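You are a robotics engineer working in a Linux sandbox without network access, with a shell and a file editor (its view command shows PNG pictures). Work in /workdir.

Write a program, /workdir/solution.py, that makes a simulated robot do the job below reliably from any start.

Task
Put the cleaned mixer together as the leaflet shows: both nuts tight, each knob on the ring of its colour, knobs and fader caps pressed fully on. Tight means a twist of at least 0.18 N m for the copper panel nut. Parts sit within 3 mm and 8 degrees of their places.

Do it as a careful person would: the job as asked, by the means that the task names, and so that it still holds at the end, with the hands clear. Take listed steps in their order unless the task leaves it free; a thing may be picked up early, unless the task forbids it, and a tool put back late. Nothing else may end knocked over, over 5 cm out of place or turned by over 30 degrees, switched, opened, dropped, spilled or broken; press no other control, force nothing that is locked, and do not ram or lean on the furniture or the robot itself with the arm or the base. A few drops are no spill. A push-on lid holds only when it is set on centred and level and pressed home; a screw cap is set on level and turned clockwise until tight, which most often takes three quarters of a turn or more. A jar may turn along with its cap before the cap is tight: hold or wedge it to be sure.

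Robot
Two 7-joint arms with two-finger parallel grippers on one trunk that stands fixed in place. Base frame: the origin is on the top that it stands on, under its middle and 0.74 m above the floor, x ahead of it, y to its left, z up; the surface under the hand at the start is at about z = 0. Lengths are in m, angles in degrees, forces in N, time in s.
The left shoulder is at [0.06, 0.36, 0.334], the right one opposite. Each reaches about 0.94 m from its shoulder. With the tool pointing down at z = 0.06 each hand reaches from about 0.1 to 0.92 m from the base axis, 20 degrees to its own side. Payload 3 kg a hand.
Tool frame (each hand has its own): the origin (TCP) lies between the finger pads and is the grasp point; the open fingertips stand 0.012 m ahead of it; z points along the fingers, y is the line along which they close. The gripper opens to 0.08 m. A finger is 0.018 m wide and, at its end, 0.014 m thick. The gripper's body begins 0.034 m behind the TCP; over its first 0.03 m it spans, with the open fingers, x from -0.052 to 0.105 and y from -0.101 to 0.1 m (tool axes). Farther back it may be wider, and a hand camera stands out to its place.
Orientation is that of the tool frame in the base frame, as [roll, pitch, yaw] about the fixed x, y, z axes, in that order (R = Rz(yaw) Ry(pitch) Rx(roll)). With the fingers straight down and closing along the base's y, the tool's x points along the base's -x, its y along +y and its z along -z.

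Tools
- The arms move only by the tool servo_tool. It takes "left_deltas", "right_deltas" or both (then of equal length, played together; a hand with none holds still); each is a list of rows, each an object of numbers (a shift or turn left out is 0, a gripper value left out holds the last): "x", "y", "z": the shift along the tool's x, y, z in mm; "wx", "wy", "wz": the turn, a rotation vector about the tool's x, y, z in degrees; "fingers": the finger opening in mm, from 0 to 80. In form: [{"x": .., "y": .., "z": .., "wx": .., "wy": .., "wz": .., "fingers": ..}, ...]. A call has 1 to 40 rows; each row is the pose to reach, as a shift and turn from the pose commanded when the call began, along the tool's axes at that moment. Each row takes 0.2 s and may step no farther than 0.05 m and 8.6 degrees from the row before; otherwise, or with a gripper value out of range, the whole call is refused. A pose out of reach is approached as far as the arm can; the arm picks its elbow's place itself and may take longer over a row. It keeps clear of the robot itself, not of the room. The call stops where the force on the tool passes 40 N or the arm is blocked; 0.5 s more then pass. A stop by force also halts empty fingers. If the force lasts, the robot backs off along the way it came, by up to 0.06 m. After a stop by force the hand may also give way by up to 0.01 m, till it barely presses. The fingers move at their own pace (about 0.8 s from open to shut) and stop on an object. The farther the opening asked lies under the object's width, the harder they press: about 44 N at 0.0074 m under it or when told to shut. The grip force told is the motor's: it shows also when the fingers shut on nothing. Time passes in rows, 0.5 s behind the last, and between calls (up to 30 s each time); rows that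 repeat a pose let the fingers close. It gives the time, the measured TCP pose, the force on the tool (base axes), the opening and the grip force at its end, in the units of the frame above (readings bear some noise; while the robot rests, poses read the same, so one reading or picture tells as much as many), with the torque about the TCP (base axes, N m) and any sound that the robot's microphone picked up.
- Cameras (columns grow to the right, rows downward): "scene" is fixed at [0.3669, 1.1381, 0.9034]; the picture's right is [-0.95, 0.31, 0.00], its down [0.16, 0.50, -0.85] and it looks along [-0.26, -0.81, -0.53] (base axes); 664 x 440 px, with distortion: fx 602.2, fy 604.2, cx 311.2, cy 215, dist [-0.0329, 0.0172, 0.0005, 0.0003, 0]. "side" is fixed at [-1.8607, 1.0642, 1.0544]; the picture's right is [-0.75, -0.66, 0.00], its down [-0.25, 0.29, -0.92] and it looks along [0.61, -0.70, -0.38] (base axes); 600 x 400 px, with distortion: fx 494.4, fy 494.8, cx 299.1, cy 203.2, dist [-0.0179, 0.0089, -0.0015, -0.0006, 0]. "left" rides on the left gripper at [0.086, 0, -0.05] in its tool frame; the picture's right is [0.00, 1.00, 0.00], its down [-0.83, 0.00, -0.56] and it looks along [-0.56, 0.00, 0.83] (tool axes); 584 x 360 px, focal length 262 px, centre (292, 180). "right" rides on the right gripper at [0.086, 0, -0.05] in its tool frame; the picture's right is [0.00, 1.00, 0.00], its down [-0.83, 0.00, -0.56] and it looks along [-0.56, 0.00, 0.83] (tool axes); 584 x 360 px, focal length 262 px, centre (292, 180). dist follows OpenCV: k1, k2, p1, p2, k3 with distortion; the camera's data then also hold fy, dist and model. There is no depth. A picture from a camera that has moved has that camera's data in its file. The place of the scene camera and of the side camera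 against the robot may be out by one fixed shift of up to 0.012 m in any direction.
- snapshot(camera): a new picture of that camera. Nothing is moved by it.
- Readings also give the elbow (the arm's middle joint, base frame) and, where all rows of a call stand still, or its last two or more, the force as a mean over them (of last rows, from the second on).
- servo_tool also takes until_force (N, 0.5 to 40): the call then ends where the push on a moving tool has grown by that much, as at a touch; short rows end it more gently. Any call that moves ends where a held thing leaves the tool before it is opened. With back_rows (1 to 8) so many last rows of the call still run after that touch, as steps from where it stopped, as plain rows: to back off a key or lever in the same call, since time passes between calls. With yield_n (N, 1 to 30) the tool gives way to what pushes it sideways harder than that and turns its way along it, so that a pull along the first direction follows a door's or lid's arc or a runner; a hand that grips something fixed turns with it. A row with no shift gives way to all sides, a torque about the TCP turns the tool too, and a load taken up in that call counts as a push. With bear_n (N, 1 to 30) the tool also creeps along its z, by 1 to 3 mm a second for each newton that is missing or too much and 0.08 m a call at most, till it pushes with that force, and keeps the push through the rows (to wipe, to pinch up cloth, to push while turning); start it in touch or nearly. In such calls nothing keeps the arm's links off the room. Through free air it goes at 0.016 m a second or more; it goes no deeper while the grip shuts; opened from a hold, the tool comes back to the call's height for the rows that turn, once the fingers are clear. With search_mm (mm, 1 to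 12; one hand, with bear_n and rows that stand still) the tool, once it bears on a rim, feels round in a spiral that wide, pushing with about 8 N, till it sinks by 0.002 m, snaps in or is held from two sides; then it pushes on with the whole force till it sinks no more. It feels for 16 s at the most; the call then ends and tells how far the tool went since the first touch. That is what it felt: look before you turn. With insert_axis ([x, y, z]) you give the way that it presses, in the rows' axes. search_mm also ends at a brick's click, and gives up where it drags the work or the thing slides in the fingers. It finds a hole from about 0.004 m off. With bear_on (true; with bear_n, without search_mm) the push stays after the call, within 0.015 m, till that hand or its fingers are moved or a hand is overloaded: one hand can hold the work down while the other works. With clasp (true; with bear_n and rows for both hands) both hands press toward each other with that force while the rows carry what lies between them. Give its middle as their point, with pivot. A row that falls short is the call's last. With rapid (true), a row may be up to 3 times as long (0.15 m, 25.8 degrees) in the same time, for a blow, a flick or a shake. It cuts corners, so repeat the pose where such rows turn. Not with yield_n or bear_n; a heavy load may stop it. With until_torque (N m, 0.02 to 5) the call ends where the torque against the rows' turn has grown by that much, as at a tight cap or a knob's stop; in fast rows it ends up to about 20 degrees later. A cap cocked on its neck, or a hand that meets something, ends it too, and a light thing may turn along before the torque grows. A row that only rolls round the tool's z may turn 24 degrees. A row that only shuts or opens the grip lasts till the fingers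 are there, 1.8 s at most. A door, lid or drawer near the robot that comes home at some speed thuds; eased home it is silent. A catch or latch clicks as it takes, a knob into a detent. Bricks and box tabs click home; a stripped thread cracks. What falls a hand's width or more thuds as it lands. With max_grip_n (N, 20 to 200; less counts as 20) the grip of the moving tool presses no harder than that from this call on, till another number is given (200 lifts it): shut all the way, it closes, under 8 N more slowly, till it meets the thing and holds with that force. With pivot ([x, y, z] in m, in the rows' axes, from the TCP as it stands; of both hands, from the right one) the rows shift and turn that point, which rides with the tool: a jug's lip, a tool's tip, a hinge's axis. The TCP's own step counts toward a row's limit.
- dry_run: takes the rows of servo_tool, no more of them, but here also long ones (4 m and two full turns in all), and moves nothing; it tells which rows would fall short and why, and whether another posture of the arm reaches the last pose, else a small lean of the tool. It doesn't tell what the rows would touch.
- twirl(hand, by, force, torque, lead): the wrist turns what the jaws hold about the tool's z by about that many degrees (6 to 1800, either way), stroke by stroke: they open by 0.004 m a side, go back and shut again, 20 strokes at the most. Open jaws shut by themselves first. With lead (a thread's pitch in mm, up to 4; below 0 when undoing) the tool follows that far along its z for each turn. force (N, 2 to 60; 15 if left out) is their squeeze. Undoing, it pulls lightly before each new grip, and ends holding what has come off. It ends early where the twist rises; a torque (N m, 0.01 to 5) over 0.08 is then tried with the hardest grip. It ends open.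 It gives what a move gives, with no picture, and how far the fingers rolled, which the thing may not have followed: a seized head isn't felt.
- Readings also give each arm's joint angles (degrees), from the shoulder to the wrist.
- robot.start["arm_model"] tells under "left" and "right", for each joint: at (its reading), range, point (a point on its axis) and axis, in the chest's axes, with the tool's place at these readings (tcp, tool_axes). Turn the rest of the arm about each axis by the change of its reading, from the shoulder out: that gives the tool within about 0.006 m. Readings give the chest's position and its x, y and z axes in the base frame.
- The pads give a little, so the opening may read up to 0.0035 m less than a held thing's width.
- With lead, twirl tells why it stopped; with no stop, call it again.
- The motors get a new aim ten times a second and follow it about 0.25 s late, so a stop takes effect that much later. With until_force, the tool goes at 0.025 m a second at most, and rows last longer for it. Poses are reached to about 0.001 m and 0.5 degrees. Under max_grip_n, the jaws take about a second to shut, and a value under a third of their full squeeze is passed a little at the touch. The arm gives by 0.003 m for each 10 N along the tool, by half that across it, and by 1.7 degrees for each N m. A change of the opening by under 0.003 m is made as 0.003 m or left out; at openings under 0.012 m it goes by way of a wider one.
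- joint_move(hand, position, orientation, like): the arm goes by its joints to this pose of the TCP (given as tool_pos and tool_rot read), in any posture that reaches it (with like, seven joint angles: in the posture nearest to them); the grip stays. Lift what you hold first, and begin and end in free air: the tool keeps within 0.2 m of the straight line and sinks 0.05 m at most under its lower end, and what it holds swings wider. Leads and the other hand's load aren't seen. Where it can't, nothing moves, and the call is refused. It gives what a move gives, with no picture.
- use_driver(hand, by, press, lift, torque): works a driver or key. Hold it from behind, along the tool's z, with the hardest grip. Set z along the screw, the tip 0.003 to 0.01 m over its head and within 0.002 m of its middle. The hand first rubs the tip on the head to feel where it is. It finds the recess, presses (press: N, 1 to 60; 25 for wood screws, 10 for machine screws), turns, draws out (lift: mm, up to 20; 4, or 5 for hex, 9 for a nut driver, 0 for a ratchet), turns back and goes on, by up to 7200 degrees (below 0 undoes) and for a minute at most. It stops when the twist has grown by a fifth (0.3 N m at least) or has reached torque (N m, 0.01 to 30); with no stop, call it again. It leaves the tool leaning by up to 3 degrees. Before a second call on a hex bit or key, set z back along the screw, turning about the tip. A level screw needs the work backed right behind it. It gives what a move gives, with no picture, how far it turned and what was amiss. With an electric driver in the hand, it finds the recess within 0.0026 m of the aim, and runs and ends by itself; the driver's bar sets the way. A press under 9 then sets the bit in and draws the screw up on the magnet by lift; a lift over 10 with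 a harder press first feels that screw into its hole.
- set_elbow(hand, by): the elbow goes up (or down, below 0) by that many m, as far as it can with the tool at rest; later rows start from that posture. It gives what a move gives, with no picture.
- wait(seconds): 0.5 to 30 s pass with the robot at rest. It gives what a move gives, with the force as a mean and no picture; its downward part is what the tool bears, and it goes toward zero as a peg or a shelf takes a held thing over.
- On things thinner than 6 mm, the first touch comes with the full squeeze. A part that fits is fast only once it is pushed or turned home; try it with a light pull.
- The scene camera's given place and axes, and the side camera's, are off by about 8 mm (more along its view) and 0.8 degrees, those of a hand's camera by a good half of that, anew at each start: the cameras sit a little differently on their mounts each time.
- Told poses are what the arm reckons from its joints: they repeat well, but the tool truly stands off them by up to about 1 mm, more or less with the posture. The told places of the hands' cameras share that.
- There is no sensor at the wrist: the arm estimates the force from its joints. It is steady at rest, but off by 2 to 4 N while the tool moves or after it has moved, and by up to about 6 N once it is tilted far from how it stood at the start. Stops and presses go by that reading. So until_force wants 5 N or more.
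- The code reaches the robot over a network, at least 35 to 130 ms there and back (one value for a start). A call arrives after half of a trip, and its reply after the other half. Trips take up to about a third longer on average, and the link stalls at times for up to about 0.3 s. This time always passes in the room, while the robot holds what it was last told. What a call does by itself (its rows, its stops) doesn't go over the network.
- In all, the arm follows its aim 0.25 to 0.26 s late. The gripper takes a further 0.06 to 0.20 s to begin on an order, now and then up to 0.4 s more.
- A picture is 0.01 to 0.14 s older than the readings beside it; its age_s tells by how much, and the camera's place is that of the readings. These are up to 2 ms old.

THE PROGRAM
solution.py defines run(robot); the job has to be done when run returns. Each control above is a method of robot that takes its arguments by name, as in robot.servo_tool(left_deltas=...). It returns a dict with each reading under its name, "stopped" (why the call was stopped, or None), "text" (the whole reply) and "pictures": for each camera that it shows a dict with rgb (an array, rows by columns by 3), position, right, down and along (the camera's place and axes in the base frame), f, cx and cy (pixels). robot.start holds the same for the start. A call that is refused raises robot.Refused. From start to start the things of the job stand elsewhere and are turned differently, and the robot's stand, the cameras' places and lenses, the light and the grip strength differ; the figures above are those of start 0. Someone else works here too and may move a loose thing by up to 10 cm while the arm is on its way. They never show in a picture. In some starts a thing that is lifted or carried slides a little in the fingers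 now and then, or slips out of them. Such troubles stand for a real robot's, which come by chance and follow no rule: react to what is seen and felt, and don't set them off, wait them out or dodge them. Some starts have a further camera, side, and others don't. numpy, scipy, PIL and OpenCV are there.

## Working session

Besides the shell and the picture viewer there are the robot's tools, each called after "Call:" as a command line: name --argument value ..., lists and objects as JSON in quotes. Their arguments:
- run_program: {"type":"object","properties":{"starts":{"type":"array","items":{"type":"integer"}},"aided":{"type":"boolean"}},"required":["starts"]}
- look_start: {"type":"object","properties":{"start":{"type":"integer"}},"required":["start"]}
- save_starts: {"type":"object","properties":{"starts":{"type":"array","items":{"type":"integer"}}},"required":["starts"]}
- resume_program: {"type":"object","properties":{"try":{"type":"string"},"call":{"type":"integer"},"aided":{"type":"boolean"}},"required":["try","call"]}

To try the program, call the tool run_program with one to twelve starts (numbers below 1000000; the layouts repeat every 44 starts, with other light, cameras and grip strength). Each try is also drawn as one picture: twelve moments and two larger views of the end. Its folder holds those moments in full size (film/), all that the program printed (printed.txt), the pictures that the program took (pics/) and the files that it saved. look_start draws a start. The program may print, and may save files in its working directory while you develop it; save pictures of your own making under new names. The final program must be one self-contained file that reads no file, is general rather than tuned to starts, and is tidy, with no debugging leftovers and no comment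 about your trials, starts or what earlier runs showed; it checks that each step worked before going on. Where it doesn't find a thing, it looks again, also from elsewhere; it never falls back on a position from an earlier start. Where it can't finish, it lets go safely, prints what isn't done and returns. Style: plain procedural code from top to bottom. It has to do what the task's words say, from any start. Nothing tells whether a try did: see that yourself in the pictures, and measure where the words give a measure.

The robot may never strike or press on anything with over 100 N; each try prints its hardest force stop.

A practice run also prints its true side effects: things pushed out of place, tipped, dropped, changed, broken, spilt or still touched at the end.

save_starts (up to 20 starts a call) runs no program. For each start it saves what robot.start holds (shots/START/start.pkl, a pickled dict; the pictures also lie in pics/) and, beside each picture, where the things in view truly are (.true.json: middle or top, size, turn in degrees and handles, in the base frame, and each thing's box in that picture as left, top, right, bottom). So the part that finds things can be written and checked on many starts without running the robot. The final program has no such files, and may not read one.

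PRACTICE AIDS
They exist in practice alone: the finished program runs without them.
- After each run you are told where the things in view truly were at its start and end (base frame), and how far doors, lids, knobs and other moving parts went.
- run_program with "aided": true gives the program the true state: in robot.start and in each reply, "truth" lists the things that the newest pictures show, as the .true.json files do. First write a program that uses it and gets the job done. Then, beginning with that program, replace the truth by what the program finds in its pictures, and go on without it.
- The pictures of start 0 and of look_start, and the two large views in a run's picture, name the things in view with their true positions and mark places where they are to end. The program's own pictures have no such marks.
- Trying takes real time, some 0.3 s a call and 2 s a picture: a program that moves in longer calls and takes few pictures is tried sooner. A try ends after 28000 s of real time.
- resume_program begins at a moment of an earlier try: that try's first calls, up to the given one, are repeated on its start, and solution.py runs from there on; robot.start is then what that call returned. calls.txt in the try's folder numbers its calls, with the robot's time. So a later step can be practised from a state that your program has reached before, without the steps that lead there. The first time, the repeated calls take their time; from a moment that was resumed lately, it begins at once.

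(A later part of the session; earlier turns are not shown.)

Call:
run_program --starts '[404,405,406,407,408,409,410,411,412,413,414,415]'

```text
start 404: the program ran to its end; ended at 1149 s after 551 calls; force stops 2, the hardest at 46 N; side effects: none; picture: runs/068_start404/film.png
truly, at the start (base frame, m): channel card middle [0.458, -0.155, 0.031], turned 97.0 degrees; channel card middle [0.426, -0.234, 0.031], turned 76.0 degrees; channel card middle [0.423, -0.392, 0.031], turned -83.0 degrees; mixer panel middle [0.41, 0.26, 0.04], turned -90.0 degrees; copper panel nut middle [0.167, 0.245, 0.007], turned 63.0 degrees; copper panel nut middle [0.234, 0.071, 0.019], turned -24.0 degrees; blue knob middle [0.17, -0.026, 0.009], turned -19.0 degrees; white knob middle [0.303, 0.347, 0.021], turned -107.0 degrees; fader cap middle [0.193, -0.261, 0.008], turned 27.0 degrees; blue knob middle [0.261, -0.231, 0.021], turned -104.0 degrees; white knob middle [0.187, 0.031, 0.009], turned -107.0 degrees; fader cap middle [0.246, -0.154, 0.02], turned 165.0 degrees; blue knob middle [0.288, 0.253, 0.021], turned 27.0 degrees; white knob middle [0.24, -0.339, 0.021], turned 142.0 degrees; fader cap middle [0.293, -0.174, 0.02], turned -61.0 degrees; mixer leaflet middle [0.647, 0.03, 0.133], turned -89.0 degrees
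truly, at the end (base frame, m): channel card middle [0.416, 0.054, 0.049], turned -91.0 degrees; channel card middle [0.415, -0.001, 0.049], turned -90.0 degrees; channel card middle [0.414, -0.056, 0.049], turned -90.0 degrees; mixer panel middle [0.415, -0.001, 0.068], turned -91.0 degrees; copper panel nut middle [0.482, 0.09, 0.062], turned -44.0 degrees; copper panel nut middle [0.481, -0.092, 0.062], turned -70.0 degrees; blue knob middle [0.454, 0.054, 0.065], turned -114.0 degrees; white knob middle [0.418, -0.001, 0.065], turned -139.0 degrees; fader cap middle [0.376, 0.055, 0.064], turned 90.0 degrees; blue knob middle [0.453, -0.001, 0.065], turned -16.0 degrees; white knob middle [0.417, -0.056, 0.065], turned -116.0 degrees; fader cap middle [0.375, 0.0, 0.064], turned -91.0 degrees; blue knob middle [0.452, -0.056, 0.065], turned 23.0 degrees; white knob middle [0.419, 0.054, 0.065], turned -69.0 degrees; fader cap middle [0.374, -0.056, 0.064], turned -91.0 degrees; door lever middle [0.664, 0.761, 0.281], turned to -0.0 degrees (shut 0.0, open 40.0)
truly, parts that move: door lever turns from 0 (shut) to 40 (open) degrees: -0 at the start, -0 to -0 on the way, -0 at the end
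The mixer is put together.

start 405: the program ran to its end; ended at 1083 s after 537 calls; force stops 1, the hardest at 40 N; side effects: none; picture: runs/068_start405/film.png
truly, at the start (base frame, m): channel card middle [0.42, -0.17, 0.031], turned -90.0 degrees; channel card middle [0.42, -0.245, 0.031], turned 90.0 degrees; channel card middle [0.442, -0.41, 0.03], turned 4.0 degrees; mixer panel middle [0.41, 0.26, 0.04], turned -90.0 degrees; copper panel nut middle [0.245, -0.124, 0.019], turned -12.0 degrees; copper panel nut middle [0.268, 0.085, 0.019], turned -97.0 degrees; blue knob middle [0.278, 0.012, 0.021], turned 88.0 degrees; white knob middle [0.264, 0.179, 0.021], turned 98.0 degrees; fader cap middle [0.244, -0.018, 0.02], turned -65.0 degrees; blue knob middle [0.261, -0.308, 0.021], turned 38.0 degrees; white knob middle [0.244, 0.138, 0.021], turned -166.0 degrees; fader cap middle [0.179, -0.265, 0.008], turned -111.0 degrees; blue knob middle [0.275, 0.326, 0.021], turned 146.0 degrees; white knob middle [0.192, 0.068, 0.009], turned -177.0 degrees; fader cap middle [0.26, -0.379, 0.02], turned -60.0 degrees; mixer leaflet middle [0.64, 0.002, 0.133], turned -91.0 degrees
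truly, at the end (base frame, m): channel card middle [0.416, 0.054, 0.049], turned -91.0 degrees; channel card middle [0.416, -0.001, 0.049], turned -90.0 degrees; channel card middle [0.412, -0.055, 0.049], turned -90.0 degrees; mixer panel middle [0.415, 0.0, 0.068], turned -90.0 degrees; copper panel nut middle [0.483, 0.09, 0.062], turned 107.0 degrees; copper panel nut middle [0.481, -0.092, 0.062], turned -139.0 degrees; blue knob middle [0.45, -0.056, 0.065], turned 67.0 degrees; white knob middle [0.419, 0.054, 0.065], turned 67.0 degrees; fader cap middle [0.372, -0.055, 0.064], turned -91.0 degrees; blue knob middle [0.454, 0.054, 0.065], turned 157.0 degrees; white knob middle [0.419, -0.001, 0.065], turned 107.0 degrees; fader cap middle [0.376, 0.055, 0.064], turned -90.0 degrees; blue knob middle [0.454, -0.002, 0.065], turned 24.0 degrees; white knob middle [0.415, -0.055, 0.065], turned -177.0 degrees; fader cap middle [0.376, -0.001, 0.064], turned 90.0 degrees; door lever middle [0.664, 0.762, 0.281], turned to -0.0 degrees (shut 0.0, open 40.0)
truly, parts that move: door lever turns from 0 (shut) to 40 (open) degrees: -0 at the start, -0 to -0 on the way, -0 at the end
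The mixer is put together.

start 406: the program ran to its end; ended at 1145 s after 530 calls; force stops 0; side effects: none; picture: runs/068_start406/film.png
truly, at the start (base frame, m): channel card middle [0.42, -0.27, 0.031], turned -90.0 degrees; channel card middle [0.42, -0.345, 0.031], turned 90.0 degrees; channel card middle [0.356, -0.493, 0.031], turned 142.0 degrees; mixer panel middle [0.41, 0.16, 0.04], turned -90.0 degrees; copper panel nut middle [0.172, 0.031, 0.007], turned -173.0 degrees; copper panel nut middle [0.169, 0.101, 0.007], turned 165.0 degrees; blue knob middle [0.168, -0.037, 0.009], turned -120.0 degrees; white knob middle [0.299, 0.08, 0.021], turned -164.0 degrees; fader cap middle [0.263, -0.466, 0.02], turned 58.0 degrees; blue knob middle [0.284, -0.332, 0.021], turned 176.0 degrees; white knob middle [0.282, -0.105, 0.021], turned -178.0 degrees; fader cap middle [0.201, -0.092, 0.014], turned 52.0 degrees; blue knob middle [0.212, 0.235, 0.021], turned -164.0 degrees; white knob middle [0.215, -0.262, 0.021], turned 41.0 degrees; fader cap middle [0.232, -0.374, 0.02], turned -144.0 degrees; mixer leaflet middle [0.649, -0.069, 0.133], turned -90.0 degrees
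truly, at the end (base frame, m): channel card middle [0.416, -0.044, 0.049], turned -91.0 degrees; channel card middle [0.416, -0.1, 0.049], turned -91.0 degrees; channel card middle [0.415, -0.156, 0.049], turned -90.0 degrees; mixer panel middle [0.415, -0.099, 0.068], turned -91.0 degrees; copper panel nut middle [0.481, -0.192, 0.062], turned 137.0 degrees; copper panel nut middle [0.482, -0.01, 0.062], turned 178.0 degrees; blue knob middle [0.453, -0.156, 0.065], turned -120.0 degrees; white knob middle [0.418, -0.156, 0.065], turned -180.0 degrees; fader cap middle [0.375, -0.155, 0.064], turned 89.0 degrees; blue knob middle [0.454, -0.101, 0.065], turned -103.0 degrees; white knob middle [0.419, -0.1, 0.065], turned 165.0 degrees; fader cap middle [0.376, -0.044, 0.064], turned 89.0 degrees; blue knob middle [0.454, -0.045, 0.065], turned 90.0 degrees; white knob middle [0.419, -0.044, 0.065], turned 159.0 degrees; fader cap middle [0.376, -0.1, 0.064], turned -91.0 degrees; door lever middle [0.664, 0.661, 0.281], turned to -0.0 degrees (shut 0.0, open 40.0)
truly, parts that move: door lever turns from 0 (shut) to 40 (open) degrees: -0 at the start, -0 to -0 on the way, -0 at the end
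The mixer is put together.

start 407: the program ran to its end; ended at 1065 s after 515 calls; force stops 0; side effects: none; picture: runs/068_start407/film.png
truly, at the start (base frame, m): channel card middle [0.382, -0.203, 0.031], turned 123.0 degrees; channel card middle [0.488, -0.305, 0.031], turned -1.0 degrees; channel card middle [0.373, -0.363, 0.031], turned -76.0 degrees; mixer panel middle [0.41, 0.26, 0.04], turned -90.0 degrees; copper panel nut middle [0.28, 0.127, 0.019], turned 39.0 degrees; copper panel nut middle [0.18, -0.024, 0.007], turned -2.0 degrees; blue knob middle [0.211, -0.304, 0.021], turned -132.0 degrees; white knob middle [0.301, 0.333, 0.021], turned 141.0 degrees; fader cap middle [0.239, -0.206, 0.02], turned -135.0 degrees; blue knob middle [0.295, -0.292, 0.021], turned -155.0 degrees; white knob middle [0.244, 0.278, 0.021], turned -98.0 degrees; fader cap middle [0.263, 0.083, 0.02], turned -119.0 degrees; blue knob middle [0.199, -0.191, 0.009], turned -105.0 degrees; white knob middle [0.247, -0.09, 0.021], turned -90.0 degrees; fader cap middle [0.197, -0.265, 0.008], turned 35.0 degrees; mixer leaflet middle [0.644, 0.043, 0.133], turned -88.0 degrees
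truly, at the end (base frame, m): channel card middle [0.417, 0.055, 0.049], turned -91.0 degrees; channel card middle [0.416, -0.001, 0.049], turned -91.0 degrees; channel card middle [0.415, -0.055, 0.049], turned -91.0 degrees; mixer panel middle [0.416, 0.0, 0.068], turned -91.0 degrees; copper panel nut middle [0.483, 0.09, 0.062], turned 70.0 degrees; copper panel nut middle [0.481, -0.092, 0.062], turned -22.0 degrees; blue knob middle [0.455, 0.054, 0.065], turned 30.0 degrees; white knob middle [0.419, -0.001, 0.065], turned 66.0 degrees; fader cap middle [0.377, 0.0, 0.064], turned -91.0 degrees; blue knob middle [0.453, -0.056, 0.065], turned -66.0 degrees; white knob middle [0.42, 0.055, 0.065], turned -114.0 degrees; fader cap middle [0.375, -0.055, 0.064], turned -90.0 degrees; blue knob middle [0.454, -0.001, 0.065], turned -111.0 degrees; white knob middle [0.418, -0.055, 0.065], turned -62.0 degrees; fader cap middle [0.377, 0.055, 0.064], turned 89.0 degrees; work shorts middle [0.228, -0.82, 0.003], its own corners (two of the hem, then the upper outer ends) [[-0.01, -0.503, 0.006], [-0.009, -1.137, 0.006], [0.47, -1.018, 0.007], [0.469, -0.625, 0.011]], the middle of its top edge [0.47, -0.82, 0.002], 100% lying open
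The mixer is put together.

start 408: the program ran to its end; ended at 1149 s after 573 calls; force stops 0; side effects: none; picture: runs/068_start408/film.png
truly, at the start (base frame, m): channel card middle [0.42, -0.17, 0.031], turned -90.0 degrees; channel card middle [0.42, -0.245, 0.031], turned 90.0 degrees; channel card middle [0.47, -0.391, 0.031], turned 146.0 degrees; mixer panel middle [0.41, 0.26, 0.04], turned -90.0 degrees; copper panel nut middle [0.215, 0.32, 0.019], turned -75.0 degrees; copper panel nut middle [0.224, 0.259, 0.019], turned -117.0 degrees; blue knob middle [0.17, -0.113, 0.009], turned 55.0 degrees; white knob middle [0.195, 0.071, 0.009], turned -36.0 degrees; fader cap middle [0.256, 0.013, 0.02], turned 41.0 degrees; blue knob middle [0.241, 0.102, 0.021], turned 43.0 degrees; white knob middle [0.172, -0.013, 0.009], turned 0.0 degrees; fader cap middle [0.224, -0.112, 0.02], turned -13.0 degrees; blue knob middle [0.238, -0.054, 0.021], turned -47.0 degrees; white knob middle [0.242, -0.204, 0.021], turned -113.0 degrees; fader cap middle [0.182, -0.233, 0.008], turned -90.0 degrees; mixer leaflet middle [0.639, -0.027, 0.133], turned -92.0 degrees
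truly, at the end (base frame, m): channel card middle [0.416, 0.056, 0.049], turned -91.0 degrees; channel card middle [0.415, 0.001, 0.049], turned -91.0 degrees; channel card middle [0.414, -0.054, 0.049], turned -91.0 degrees; mixer panel middle [0.415, 0.001, 0.068], turned -91.0 degrees; copper panel nut middle [0.482, 0.091, 0.061], turned 135.0 degrees; copper panel nut middle [0.479, -0.091, 0.061], turned 146.0 degrees; blue knob middle [0.454, 0.055, 0.065], turned 157.0 degrees; white knob middle [0.419, 0.055, 0.065], turned -37.0 degrees; fader cap middle [0.374, -0.053, 0.064], turned 89.0 degrees; blue knob middle [0.453, 0.0, 0.065], turned 12.0 degrees; white knob middle [0.418, 0.001, 0.065], turned -23.0 degrees; fader cap middle [0.375, 0.001, 0.064], turned -92.0 degrees; blue knob middle [0.452, -0.055, 0.065], turned -32.0 degrees; white knob middle [0.417, -0.054, 0.065], turned -85.0 degrees; fader cap middle [0.376, 0.056, 0.064], turned -91.0 degrees; work shorts middle [0.228, -0.82, 0.003], its own corners (two of the hem, then the upper outer ends) [[-0.01, -0.503, 0.006], [-0.009, -1.137, 0.006], [0.47, -1.018, 0.007], [0.469, -0.625, 0.011]], the middle of its top edge [0.47, -0.82, 0.002], 100% lying open
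The mixer is put together.

start 409: the program ran to its end; ended at 1091 s after 528 calls; force stops 1, the hardest at 40 N; side effects: none; picture: runs/068_start409/film.png
truly, at the start (base frame, m): channel card middle [0.42, -0.17, 0.031], turned -90.0 degrees; channel card middle [0.514, -0.317, 0.031], turned -114.0 degrees; channel card middle [0.324, -0.401, 0.031], turned -168.0 degrees; mixer panel middle [0.41, 0.26, 0.04], turned -90.0 degrees; copper panel nut middle [0.273, 0.077, 0.019], turned -124.0 degrees; copper panel nut middle [0.165, 0.016, 0.007], turned -86.0 degrees; blue knob middle [0.244, -0.08, 0.021], turned 57.0 degrees; white knob middle [0.17, -0.11, 0.009], turned -118.0 degrees; fader cap middle [0.197, -0.196, 0.007], turned 86.0 degrees; blue knob middle [0.223, -0.234, 0.021], turned 118.0 degrees; white knob middle [0.177, 0.176, 0.009], turned -22.0 degrees; fader cap middle [0.221, -0.035, 0.02], turned 97.0 degrees; blue knob middle [0.24, 0.02, 0.021], turned -124.0 degrees; white knob middle [0.188, 0.125, 0.009], turned -110.0 degrees; fader cap middle [0.241, -0.131, 0.02], turned -15.0 degrees; mixer leaflet middle [0.65, -0.011, 0.133], turned -90.0 degrees
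truly, at the end (base frame, m): channel card middle [0.422, 0.053, 0.049], turned -92.0 degrees; channel card middle [0.42, -0.001, 0.049], turned -92.0 degrees; channel card middle [0.417, -0.056, 0.049], turned -92.0 degrees; mixer panel middle [0.42, -0.001, 0.068], turned -92.0 degrees; copper panel nut middle [0.489, 0.088, 0.062], turned -93.0 degrees; copper panel nut middle [0.482, -0.094, 0.062], turned -138.0 degrees; blue knob middle [0.458, -0.002, 0.065], turned 41.0 degrees; white knob middle [0.42, -0.056, 0.065], turned -74.0 degrees; fader cap middle [0.382, 0.055, 0.064], turned -93.0 degrees; blue knob middle [0.46, 0.052, 0.065], turned -139.0 degrees; white knob middle [0.423, -0.001, 0.065], turned -128.0 degrees; fader cap middle [0.377, -0.054, 0.064], turned 88.0 degrees; blue knob middle [0.455, -0.057, 0.065], turned -125.0 degrees; white knob middle [0.425, 0.053, 0.065], turned -171.0 degrees; fader cap middle [0.38, 0.0, 0.064], turned 88.0 degrees; work shorts middle [0.228, -0.82, 0.003], its own corners (two of the hem, then the upper outer ends) [[-0.01, -0.503, 0.006], [-0.009, -1.137, 0.006], [0.47, -1.018, 0.007], [0.469, -0.625, 0.011]], the middle of its top edge [0.47, -0.82, 0.002], 100% lying open
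The mixer is put together.

start 410: the program ran to its end; ended at 1137 s after 539 calls; force stops 0; side effects: none; picture: runs/068_start410/film.png
truly, at the start (base frame, m): channel card middle [0.42, -0.17, 0.031], turned -90.0 degrees; channel card middle [0.37, -0.236, 0.031], turned -88.0 degrees; channel card middle [0.394, -0.37, 0.031], turned 39.0 degrees; mixer panel middle [0.41, 0.26, 0.04], turned -90.0 degrees; copper panel nut middle [0.215, 0.281, 0.019], turned -55.0 degrees; copper panel nut middle [0.189, 0.141, 0.007], turned -166.0 degrees; blue knob middle [0.169, -0.265, 0.009], turned 37.0 degrees; white knob middle [0.298, 0.163, 0.021], turned -23.0 degrees; fader cap middle [0.253, -0.359, 0.02], turned 126.0 degrees; blue knob middle [0.239, 0.168, 0.021], turned 13.0 degrees; white knob middle [0.186, -0.01, 0.009], turned 26.0 degrees; fader cap middle [0.18, -0.208, 0.008], turned -42.0 degrees; blue knob middle [0.251, 0.115, 0.021], turned -19.0 degrees; white knob middle [0.185, -0.06, 0.009], turned -35.0 degrees; fader cap middle [0.249, -0.147, 0.02], turned 163.0 degrees; mixer leaflet middle [0.639, -0.028, 0.133], turned -91.0 degrees
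truly, at the end (base frame, m): channel card middle [0.417, 0.056, 0.049], turned -90.0 degrees; channel card middle [0.416, 0.0, 0.049], turned -90.0 degrees; channel card middle [0.416, -0.054, 0.049], turned -90.0 degrees; mixer panel middle [0.416, 0.001, 0.068], turned -90.0 degrees; copper panel nut middle [0.482, 0.092, 0.062], turned 176.0 degrees; copper panel nut middle [0.482, -0.09, 0.062], turned -149.0 degrees; blue knob middle [0.455, 0.056, 0.065], turned 23.0 degrees; white knob middle [0.42, 0.056, 0.065], turned -113.0 degrees; fader cap middle [0.377, 0.056, 0.064], turned -90.0 degrees; blue knob middle [0.454, 0.0, 0.065], turned -98.0 degrees; white knob middle [0.419, -0.054, 0.065], turned 40.0 degrees; fader cap middle [0.376, 0.0, 0.064], turned 90.0 degrees; blue knob middle [0.454, -0.055, 0.065], turned -23.0 degrees; white knob middle [0.419, 0.0, 0.065], turned -20.0 degrees; fader cap middle [0.376, -0.054, 0.064], turned -90.0 degrees; work shorts middle [0.228, -0.82, 0.003], its own corners (two of the hem, then the upper outer ends) [[-0.01, -0.503, 0.006], [-0.009, -1.137, 0.006], [0.47, -1.018, 0.007], [0.469, -0.625, 0.011]], the middle of its top edge [0.47, -0.82, 0.002], 100% lying open
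The mixer is put together.

start 411: the program ran to its end; ended at 1332 s after 638 calls; force stops 0; side effects: none; picture: runs/068_start411/film.png
truly, at the start (base frame, m): channel card middle [0.42, -0.27, 0.031], turned -90.0 degrees; channel card middle [0.465, -0.496, 0.031], turned 71.0 degrees; channel card middle [0.513, -0.404, 0.031], turned -99.0 degrees; mixer panel middle [0.41, 0.16, 0.04], turned -90.0 degrees; copper panel nut middle [0.19, 0.183, 0.012], turned 106.0 degrees; copper panel nut middle [0.185, -0.121, 0.007], turned -99.0 degrees; blue knob middle [0.289, -0.427, 0.021], turned 37.0 degrees; white knob middle [0.169, -0.161, 0.009], turned -155.0 degrees; fader cap middle [0.193, -0.275, 0.008], turned 165.0 degrees; blue knob middle [0.196, 0.131, 0.009], turned 35.0 degrees; white knob middle [0.294, 0.169, 0.021], turned 132.0 degrees; fader cap middle [0.227, -0.266, 0.02], turned -35.0 degrees; blue knob middle [0.201, -0.181, 0.009], turned 177.0 degrees; white knob middle [0.271, 0.064, 0.021], turned 87.0 degrees; fader cap middle [0.242, -0.352, 0.02], turned 145.0 degrees; mixer leaflet middle [0.646, -0.088, 0.133], turned -90.0 degrees
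truly, at the end (base frame, m): channel card middle [0.416, -0.044, 0.049], turned -90.0 degrees; channel card middle [0.415, -0.155, 0.049], turned -90.0 degrees; channel card middle [0.416, -0.1, 0.049], turned -90.0 degrees; mixer panel middle [0.416, -0.099, 0.068], turned -91.0 degrees; copper panel nut middle [0.482, -0.009, 0.062], turned -27.0 degrees; copper panel nut middle [0.482, -0.191, 0.062], turned 98.0 degrees; blue knob middle [0.454, -0.1, 0.065], turned 32.0 degrees; white knob middle [0.419, -0.044, 0.065], turned -52.0 degrees; fader cap middle [0.376, -0.044, 0.064], turned -90.0 degrees; blue knob middle [0.453, -0.155, 0.065], turned 27.0 degrees; white knob middle [0.419, -0.1, 0.065], turned 103.0 degrees; fader cap middle [0.375, -0.155, 0.064], turned 89.0 degrees; blue knob middle [0.454, -0.044, 0.065], turned 174.0 degrees; white knob middle [0.418, -0.155, 0.065], turned 58.0 degrees; fader cap middle [0.376, -0.1, 0.064], turned -90.0 degrees; work shorts middle [0.228, -0.92, 0.003], its own corners (two of the hem, then the upper outer ends) [[-0.01, -0.603, 0.006], [-0.009, -1.237, 0.006], [0.47, -1.118, 0.007], [0.469, -0.725, 0.011]], the middle of its top edge [0.47, -0.92, 0.002], 100% lying open
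The mixer is put together.

start 412: the program ran to its end; ended at 1169 s after 558 calls; force stops 0; side effects: none; picture: runs/068_start412/film.png
truly, at the start (base frame, m): channel card middle [0.42, -0.17, 0.031], turned -90.0 degrees; channel card middle [0.42, -0.245, 0.031], turned 90.0 degrees; channel card middle [0.435, -0.339, 0.031], turned 88.0 degrees; mixer panel middle [0.41, 0.26, 0.04], turned -90.0 degrees; copper panel nut middle [0.228, 0.183, 0.019], turned -47.0 degrees; copper panel nut middle [0.219, 0.318, 0.019], turned 140.0 degrees; blue knob middle [0.286, -0.307, 0.021], turned 51.0 degrees; white knob middle [0.237, 0.114, 0.021], turned -149.0 degrees; fader cap middle [0.235, -0.37, 0.02], turned -44.0 degrees; blue knob middle [0.299, -0.196, 0.021], turned -157.0 degrees; white knob middle [0.201, -0.075, 0.009], turned 64.0 degrees; fader cap middle [0.216, -0.248, 0.02], turned -90.0 degrees; blue knob middle [0.166, 0.137, 0.009], turned 65.0 degrees; white knob middle [0.235, -0.045, 0.021], turned 123.0 degrees; fader cap middle [0.188, -0.194, 0.007], turned 25.0 degrees; mixer leaflet middle [0.643, 0.076, 0.133], turned -91.0 degrees
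truly, at the end (base frame, m): channel card middle [0.416, 0.054, 0.049], turned -91.0 degrees; channel card middle [0.417, -0.002, 0.049], turned -90.0 degrees; channel card middle [0.416, -0.057, 0.049], turned -91.0 degrees; mixer panel middle [0.417, -0.002, 0.068], turned -90.0 degrees; copper panel nut middle [0.482, -0.093, 0.062], turned -86.0 degrees; copper panel nut middle [0.484, 0.089, 0.062], turned 64.0 degrees; blue knob middle [0.454, 0.054, 0.065], turned 151.0 degrees; white knob middle [0.42, -0.002, 0.065], turned 119.0 degrees; fader cap middle [0.377, -0.001, 0.064], turned 90.0 degrees; blue knob middle [0.454, -0.057, 0.065], turned -68.0 degrees; white knob middle [0.419, 0.054, 0.065], turned 67.0 degrees; fader cap middle [0.376, -0.056, 0.064], turned 89.0 degrees; blue knob middle [0.455, -0.002, 0.065], turned -39.0 degrees; white knob middle [0.419, -0.057, 0.065], turned 156.0 degrees; fader cap middle [0.377, 0.055, 0.064], turned -90.0 degrees; door lever middle [0.664, 0.761, 0.281], turned to -0.0 degrees (shut 0.0, open 40.0)
truly, parts that move: door lever turns from 0 (shut) to 40 (open) degrees: -0 at the start, -0 to -0 on the way, -0 at the end
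The mixer is put together.

start 413: the program ran to its end; ended at 1122 s after 560 calls; force stops 1, the hardest at 54 N; side effects: none; picture: runs/068_start413/film.png
truly, at the start (base frame, m): channel card middle [0.42, -0.17, 0.031], turned -90.0 degrees; channel card middle [0.42, -0.245, 0.031], turned 90.0 degrees; channel card middle [0.37, -0.366, 0.031], turned -126.0 degrees; mixer panel middle [0.41, 0.26, 0.04], turned -90.0 degrees; copper panel nut middle [0.256, 0.32, 0.019], turned -33.0 degrees; copper panel nut middle [0.2, 0.111, 0.011], turned -56.0 degrees; blue knob middle [0.228, 0.068, 0.021], turned -10.0 degrees; white knob middle [0.237, -0.034, 0.021], turned 33.0 degrees; fader cap middle [0.261, -0.369, 0.02], turned -8.0 degrees; blue knob middle [0.196, -0.251, 0.008], turned 91.0 degrees; white knob middle [0.193, 0.225, 0.008], turned 95.0 degrees; fader cap middle [0.214, -0.169, 0.02], turned -131.0 degrees; blue knob middle [0.298, 0.323, 0.021], turned -14.0 degrees; white knob middle [0.173, -0.191, 0.009], turned -146.0 degrees; fader cap middle [0.174, -0.075, 0.008], turned -86.0 degrees; mixer leaflet middle [0.645, 0.014, 0.133], turned -90.0 degrees
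truly, at the end (base frame, m): channel card middle [0.417, 0.054, 0.049], turned -90.0 degrees; channel card middle [0.417, -0.001, 0.049], turned -91.0 degrees; channel card middle [0.416, -0.056, 0.049], turned -90.0 degrees; mixer panel middle [0.417, -0.001, 0.068], turned -91.0 degrees; copper panel nut middle [0.481, -0.092, 0.062], turned -36.0 degrees; copper panel nut middle [0.483, 0.09, 0.062], turned -16.0 degrees; blue knob middle [0.454, -0.056, 0.065], turned -13.0 degrees; white knob middle [0.419, -0.056, 0.065], turned 67.0 degrees; fader cap middle [0.377, 0.055, 0.064], turned 90.0 degrees; blue knob middle [0.455, 0.054, 0.065], turned -66.0 degrees; white knob middle [0.42, 0.054, 0.065], turned -23.0 degrees; fader cap middle [0.377, 0.0, 0.064], turned -90.0 degrees; blue knob middle [0.455, -0.001, 0.065], turned -45.0 degrees; white knob middle [0.42, -0.001, 0.065], turned -60.0 degrees; fader cap middle [0.376, -0.056, 0.064], turned -91.0 degrees; work shorts middle [0.228, -0.82, 0.003], its own corners (two of the hem, then the upper outer ends) [[-0.01, -0.503, 0.006], [-0.01, -1.137, 0.006], [0.47, -1.018, 0.007], [0.469, -0.625, 0.011]], the middle of its top edge [0.47, -0.82, 0.002], 100% lying open
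The mixer is put together.

start 414: the program ran to its end; ended at 1368 s after 733 calls; force stops 0; side effects: none; picture: runs/068_start414/film.png
truly, at the start (base frame, m): channel card middle [0.37, -0.22, 0.031], turned -90.0 degrees; channel card middle [0.303, -0.341, 0.031], turned 94.0 degrees; channel card middle [0.34, -0.421, 0.031], turned 79.0 degrees; mixer panel middle [0.36, 0.21, 0.04], turned -90.0 degrees; copper panel nut middle [0.194, 0.012, 0.019], turned -112.0 degrees; copper panel nut middle [0.162, 0.064, 0.019], turned -144.0 degrees; blue knob middle [0.234, -0.214, 0.021], turned -87.0 degrees; white knob middle [0.131, -0.017, 0.009], turned -180.0 degrees; fader cap middle [0.192, -0.339, 0.02], turned 69.0 degrees; blue knob middle [0.169, -0.167, 0.021], turned 128.0 degrees; white knob middle [0.212, 0.098, 0.021], turned -162.0 degrees; fader cap middle [0.195, -0.281, 0.02], turned 79.0 degrees; blue knob middle [0.137, 0.154, 0.009], turned -153.0 degrees; white knob middle [0.163, -0.085, 0.021], turned 54.0 degrees; fader cap middle [0.211, -0.054, 0.02], turned -40.0 degrees; mixer leaflet middle [0.588, -0.07, 0.133], turned -91.0 degrees
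truly, at the end (base frame, m): channel card middle [0.365, 0.007, 0.049], turned -90.0 degrees; channel card middle [0.366, -0.048, 0.049], turned -90.0 degrees; channel card middle [0.365, -0.103, 0.049], turned -90.0 degrees; mixer panel middle [0.365, -0.048, 0.068], turned -90.0 degrees; copper panel nut middle [0.432, -0.139, 0.062], turned -160.0 degrees; copper panel nut middle [0.431, 0.043, 0.062], turned -129.0 degrees; blue knob middle [0.403, -0.103, 0.065], turned 2.0 degrees; white knob middle [0.368, -0.103, 0.065], turned 150.0 degrees; fader cap middle [0.325, 0.007, 0.064], turned 90.0 degrees; blue knob middle [0.404, -0.048, 0.065], turned 158.0 degrees; white knob middle [0.369, -0.048, 0.065], turned 166.0 degrees; fader cap middle [0.326, -0.048, 0.064], turned -90.0 degrees; blue knob middle [0.403, 0.007, 0.065], turned 42.0 degrees; white knob middle [0.368, 0.007, 0.065], turned 159.0 degrees; fader cap middle [0.325, -0.103, 0.064], turned -90.0 degrees; work shorts middle [0.178, -0.87, 0.003], its own corners (two of the hem, then the upper outer ends) [[-0.06, -0.553, 0.006], [-0.059, -1.187, 0.006], [0.42, -1.068, 0.007], [0.419, -0.675, 0.011]], the middle of its top edge [0.42, -0.87, 0.002], 100% lying open
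The mixer is put together.

start 415: the program ran to its end; ended at 1453 s after 716 calls; force stops 0; side effects: none; picture: runs/068_start415/film.png
truly, at the start (base frame, m): channel card middle [0.42, -0.17, 0.031], turned -90.0 degrees; channel card middle [0.413, -0.258, 0.031], turned 100.0 degrees; channel card middle [0.494, -0.338, 0.031], turned 84.0 degrees; mixer panel middle [0.41, 0.26, 0.04], turned -90.0 degrees; copper panel nut middle [0.185, 0.075, 0.007], turned 3.0 degrees; copper panel nut middle [0.213, 0.299, 0.019], turned 30.0 degrees; blue knob middle [0.184, 0.224, 0.009], turned -84.0 degrees; white knob middle [0.211, -0.094, 0.021], turned -59.0 degrees; fader cap middle [0.221, -0.138, 0.02], turned -101.0 degrees; blue knob middle [0.247, 0.133, 0.021], turned -142.0 degrees; white knob middle [0.301, 0.143, 0.021], turned -134.0 degrees; fader cap middle [0.187, -0.295, 0.011], turned 97.0 degrees; blue knob middle [0.255, -0.184, 0.021], turned -165.0 degrees; white knob middle [0.185, 0.132, 0.008], turned 88.0 degrees; fader cap middle [0.232, 0.032, 0.02], turned -11.0 degrees; mixer leaflet middle [0.642, 0.017, 0.133], turned -92.0 degrees
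truly, at the end (base frame, m): channel card middle [0.415, 0.054, 0.049], turned -90.0 degrees; channel card middle [0.415, -0.001, 0.049], turned -90.0 degrees; channel card middle [0.415, -0.056, 0.049], turned -90.0 degrees; mixer panel middle [0.415, 0.0, 0.068], turned -90.0 degrees; copper panel nut middle [0.481, -0.092, 0.062], turned 15.0 degrees; copper panel nut middle [0.482, 0.09, 0.062], turned -60.0 degrees; blue knob middle [0.453, 0.054, 0.065], turned 115.0 degrees; white knob middle [0.418, -0.001, 0.065], turned 24.0 degrees; fader cap middle [0.375, -0.001, 0.064], turned -90.0 degrees; blue knob middle [0.453, -0.056, 0.065], turned -152.0 degrees; white knob middle [0.418, -0.056, 0.065], turned -150.0 degrees; fader cap middle [0.375, 0.054, 0.064], turned -91.0 degrees; blue knob middle [0.453, -0.001, 0.065], turned -69.0 degrees; white knob middle [0.418, 0.054, 0.065], turned 22.0 degrees; fader cap middle [0.375, -0.056, 0.064], turned -91.0 degrees; work shorts middle [0.228, -0.82, 0.003], its own corners (two of the hem, then the upper outer ends) [[-0.01, -0.503, 0.006], [-0.01, -1.137, 0.006], [0.47, -1.018, 0.007], [0.469, -0.625, 0.011]], the middle of its top edge [0.47, -0.82, 0.002], 100% lying open
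The mixer is put together.
```

```bash
cd /workdir; md5sum solution.py; awk '{t=$2; d=t-p; p=t; c=substr($4,1,2); if(c=="se")printf "%.0f ",d; else if (c=="sn") printf "[%d] ",$1; else printf "%s ",toupper(c)}' runs/068_start405/calls.txt; echo; cat dev/fpics.py; sed -n '1,56p' src/45_scene.py; sed -n '80,112p' src/70_find.py
```

```text
866a1621cc56371f52a2d9fbdae4c433  solution.py
1 [2] [3] 2 [5] [6] 6 3 2 [10] 3 [12] 3 [14] 3 3 [17] 5 [19] 2 [21] 1 4 4 4 [26] 3 [28] 3 [30] 3 3 [33] 7 [35] 2 [37] DR 2 [40] DR 1 3 1 2 [46] 1 2 [49] 1 2 [52] 1 1 [55] 1 1 1 5 1 1 2 [63] DR 3 [66] DR 1 3 1 2 [72] 1 3 3 [76] 1 2 [79] 1 1 [82] 1 1 1 5 1 1 4 3 [91] DR 4 [94] DR 1 3 1 2 [100] 1 4 [103] 1 2 [106] 1 1 5 1 1 2 [113] 1 4 DR 3 [118] DR 1 3 1 2 [124] 2 3 [127] 1 2 [130] 1 1 1 5 1 1 2 [138] 3 [140] 3 [142] 1 3 3 3 3 [148] 3 [150] DR 5 [153] DR 1 3 1 2 3 [160] 1 1 2 3 2 1 2 2 1 1 1 12 1 1 12 1 1 13 1 13 1 13 1 1 12 1 1 6 2 1 1 1 1 1 1 1 1 1 1 1 1 1 1 2 1 1 1 1 1 1 1 1 1 1 1 1 1 1 1 1 1 1 5 4 JO DR 4 4 [229] DR 1 3 1 1 5 [236] 1 1 2 3 1 1 2 2 1 1 1 12 1 1 12 1 1 12 1 1 12 1 1 12 1 13 1 6 2 1 1 1 1 1 1 1 1 1 1 1 1 1 1 2 1 1 1 1 1 1 1 1 1 1 1 1 1 1 1 1 1 1 DR 2 [301] 3 [303] 2 [305] DR 2 [308] DR 1 3 1 2 2 [315] 1 1 2 2 1 1 4 2 2 1 1 5 3 3 JO DR 4 4 [334] DR 1 3 1 1 5 [341] 1 2 4 2 2 1 4 5 JO JO DR 4 4 [355] DR 1 3 1 1 5 [362] 1 1 2 4 2 2 1 DR 3 [372] DR 1 3 1 2 3 [379] 1 1 2 2 2 1 4 2 2 1 5 3 3 JO DR 4 4 [397] DR 1 3 1 1 4 [404] 1 1 2 4 2 2 1 DR 2 [414] DR 1 3 1 1 3 [421] 1 1 2 5 2 2 1 DR 2 [431] DR 1 3 1 1 2 [438] 1 1 2 3 1 2 2 1 2 1 1 2 1 1 2 1 1 2 1 1 2 1 1 1 [463] 1 1 2 3 1 1 3 2 2 1 5 3 3 JO DR 5 4 [481] DR 1 3 1 1 3 3 [489] 1 1 2 4 2 2 2 1 DR 3 [500] DR 1 3 1 1 DR 1 3 3 4 1 1 DR 2 [515] DR 1 3 1 1 3 3 [523] 1 1 2 5 2 2 1 2 [532] 2 [534] 1 5 JO 
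exec(open('/workdir/dev/lib.py').read())
import sys
ims=[]
for a in sys.argv[1:]:
    r,lo,hi=a.split(':'); r=glob.glob('runs/05[56]_start'+r)[0]
    fs=sorted(f for f in glob.glob(r+'/pics/*.png') if '000_' not in f)
    snaps=[int(l.split()[0]) for l in open(r+'/calls.txt') if 'snapshot' in l]
    for c,f in zip(snaps,fs):
        if int(lo)<=c<=int(hi):
            im=cv2.resize(cv2.imread(f)[...,::-1],None,fx=0.55,fy=0.55,interpolation=cv2.INTER_AREA); cv2.putText(im,'%s #%d %s'%(r[-2:],c,f[-9:-4].strip('_')[0]),(4,16),0,0.55,(255,255,0),2); ims.append(im)
save('/tmp/p.png',tile(ims,5)); print(len(ims))


# ------------------------------------------------------------------ what stands where

# Things are dicts with their 'kind' and 'pose', fitted ones also with their 'place' on the mixer.
# 'rest' is where the panel lay at first, on its strips. 'board' is where the case stood at first, on the work board.
# 'ghosts' are poses where a part seemed to lie twice, and there was none.
SCENE = {}
# How high each part's origin sits above the case's rails.
SEAT_Z = {'card': PCB, 'panel': 24 * MM, 'nut': 31 * MM, 'blue': 35 * MM, 'white': 35 * MM, 'cap': 34 * MM}
MAP_CORNER, MAP_SIZE = np.array([-0.2, -0.9]), (1000, 1800)      # a height map with 1 mm cells
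CASE_BODY = [box((-85, 85), (-105, 105), (-18, -15)),
             *(box((x - 7, x + 7), (-80, 80), (-18, 0)) for x in (-PIN_X, PIN_X)),
             *(box((x - 3, x + 3), (y - 3, y + 3), (22, 32)) for x, y in STUDS), *CASE['boxes']]
CARD_BODY = [box((x, x + 24), (-20, 20), (-1.6, 0)) for x in range(-72, 72, 24)] + CARD['boxes']
PANEL_BODY = [box((-85, 85), (y, y + 30), (-2, 0)) for y in range(-105, 105, 30)] + PANEL['boxes']
FIXTURES = {'board': [box((-205, 105), (-400, 400), (-30, -18))], 'case': CASE_BODY,
            'rest': [box((-75, 75), (-90, 90), (-14, -2))],
            'leaflet': [box((x - 3, 190), (-220, 220), (0, min(2 * x + 8, 275))) for x in range(0, 136, 4)]}
MODEL = {'card': CARD, 'panel': PANEL}


def seat_on(case, kind, place):
    return case @ pose((place[0] * MM, place[1] * MM, SEAT_Z[kind]))


def is_fitted(kind, place):
    return any(thing['kind'] == kind and thing['place'] == place for thing in SCENE['fitted'])


def loose(kind):
    return [thing for thing in SCENE['cards'] + SCENE['loose'] if thing['kind'] == kind]


def forget(thing):
    for name in ('cards', 'loose', 'fitted'):
        SCENE[name] = [other for other in SCENE[name] if other is not thing]


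def note_fitted(thing, place):
    forget(thing)
    thing.update(place=place, pose=seat_on(SCENE['case'], thing['kind'], place), views=[])
    SCENE['fitted'].append(thing)


def level_at(T, z):
    return pose((*T[:2, 3], z), turn('z', yaw_of(T)))


def note_case(case):
    """Takes a new pose of the case into the scene, with all that is fitted to it."""
    SCENE['case'] = level_at(case, BOARD_Z + RAIL_Z)
    for thing in SCENE['fitted']:
        thing['pose'] = seat_on(SCENE['case'], thing['kind'], thing['place'])


        find_panel(robot, hand)
    return False


def find_mixer(robot, hand):
    """Looks for the mixer from further off, in case it has been moved."""
    view = view_of(robot, hand, SCENE['case'][:3, 3], 0.3)
    model, height = (PANEL, SEAT_Z['panel']) if is_fitted('panel', (0, 0)) else (CASE, 0)
    T, share = case_near([view], raised(match(view, model, BOARD_Z + RAIL_Z + height)[0][0], -height))
    note('mixer found', show(T), round(share, 2))
    if share > 0.7:
        note_case(T)


def measure_case(robot, hand):
    """Measures where the open case stands, as exactly as this hand can tell."""
    for height in (0.12, 0.15, 0.1):
        fits = []
        for y in (-0.04, 0.04):
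            travel(robot, hand, SCENE['case'] @ downward((0, y, height), 0, 8), fingers=0.08)
            fits.append(case_near([look(robot, hand)], SCENE['case']))
        (A, B), shares = zip(*fits)
        note('measured', hand, show(A), show(B), np.round(shares, 2))
        if min(shares) > (0.5 if SCENE['fitted'] else 0.8) and gap(A, B)[0] < 4 * MM:
            MEASURED[hand] = A @ nudge(six_of(inv(A) @ B) / 2)
            note_case(MEASURED[hand])
            return True
        find_mixer(robot, hand)
    return False


def in_work_area(place):
    """Whether a loose thing may lie there: by the work board, short of the leaflet and clear of the arms' columns."""
```

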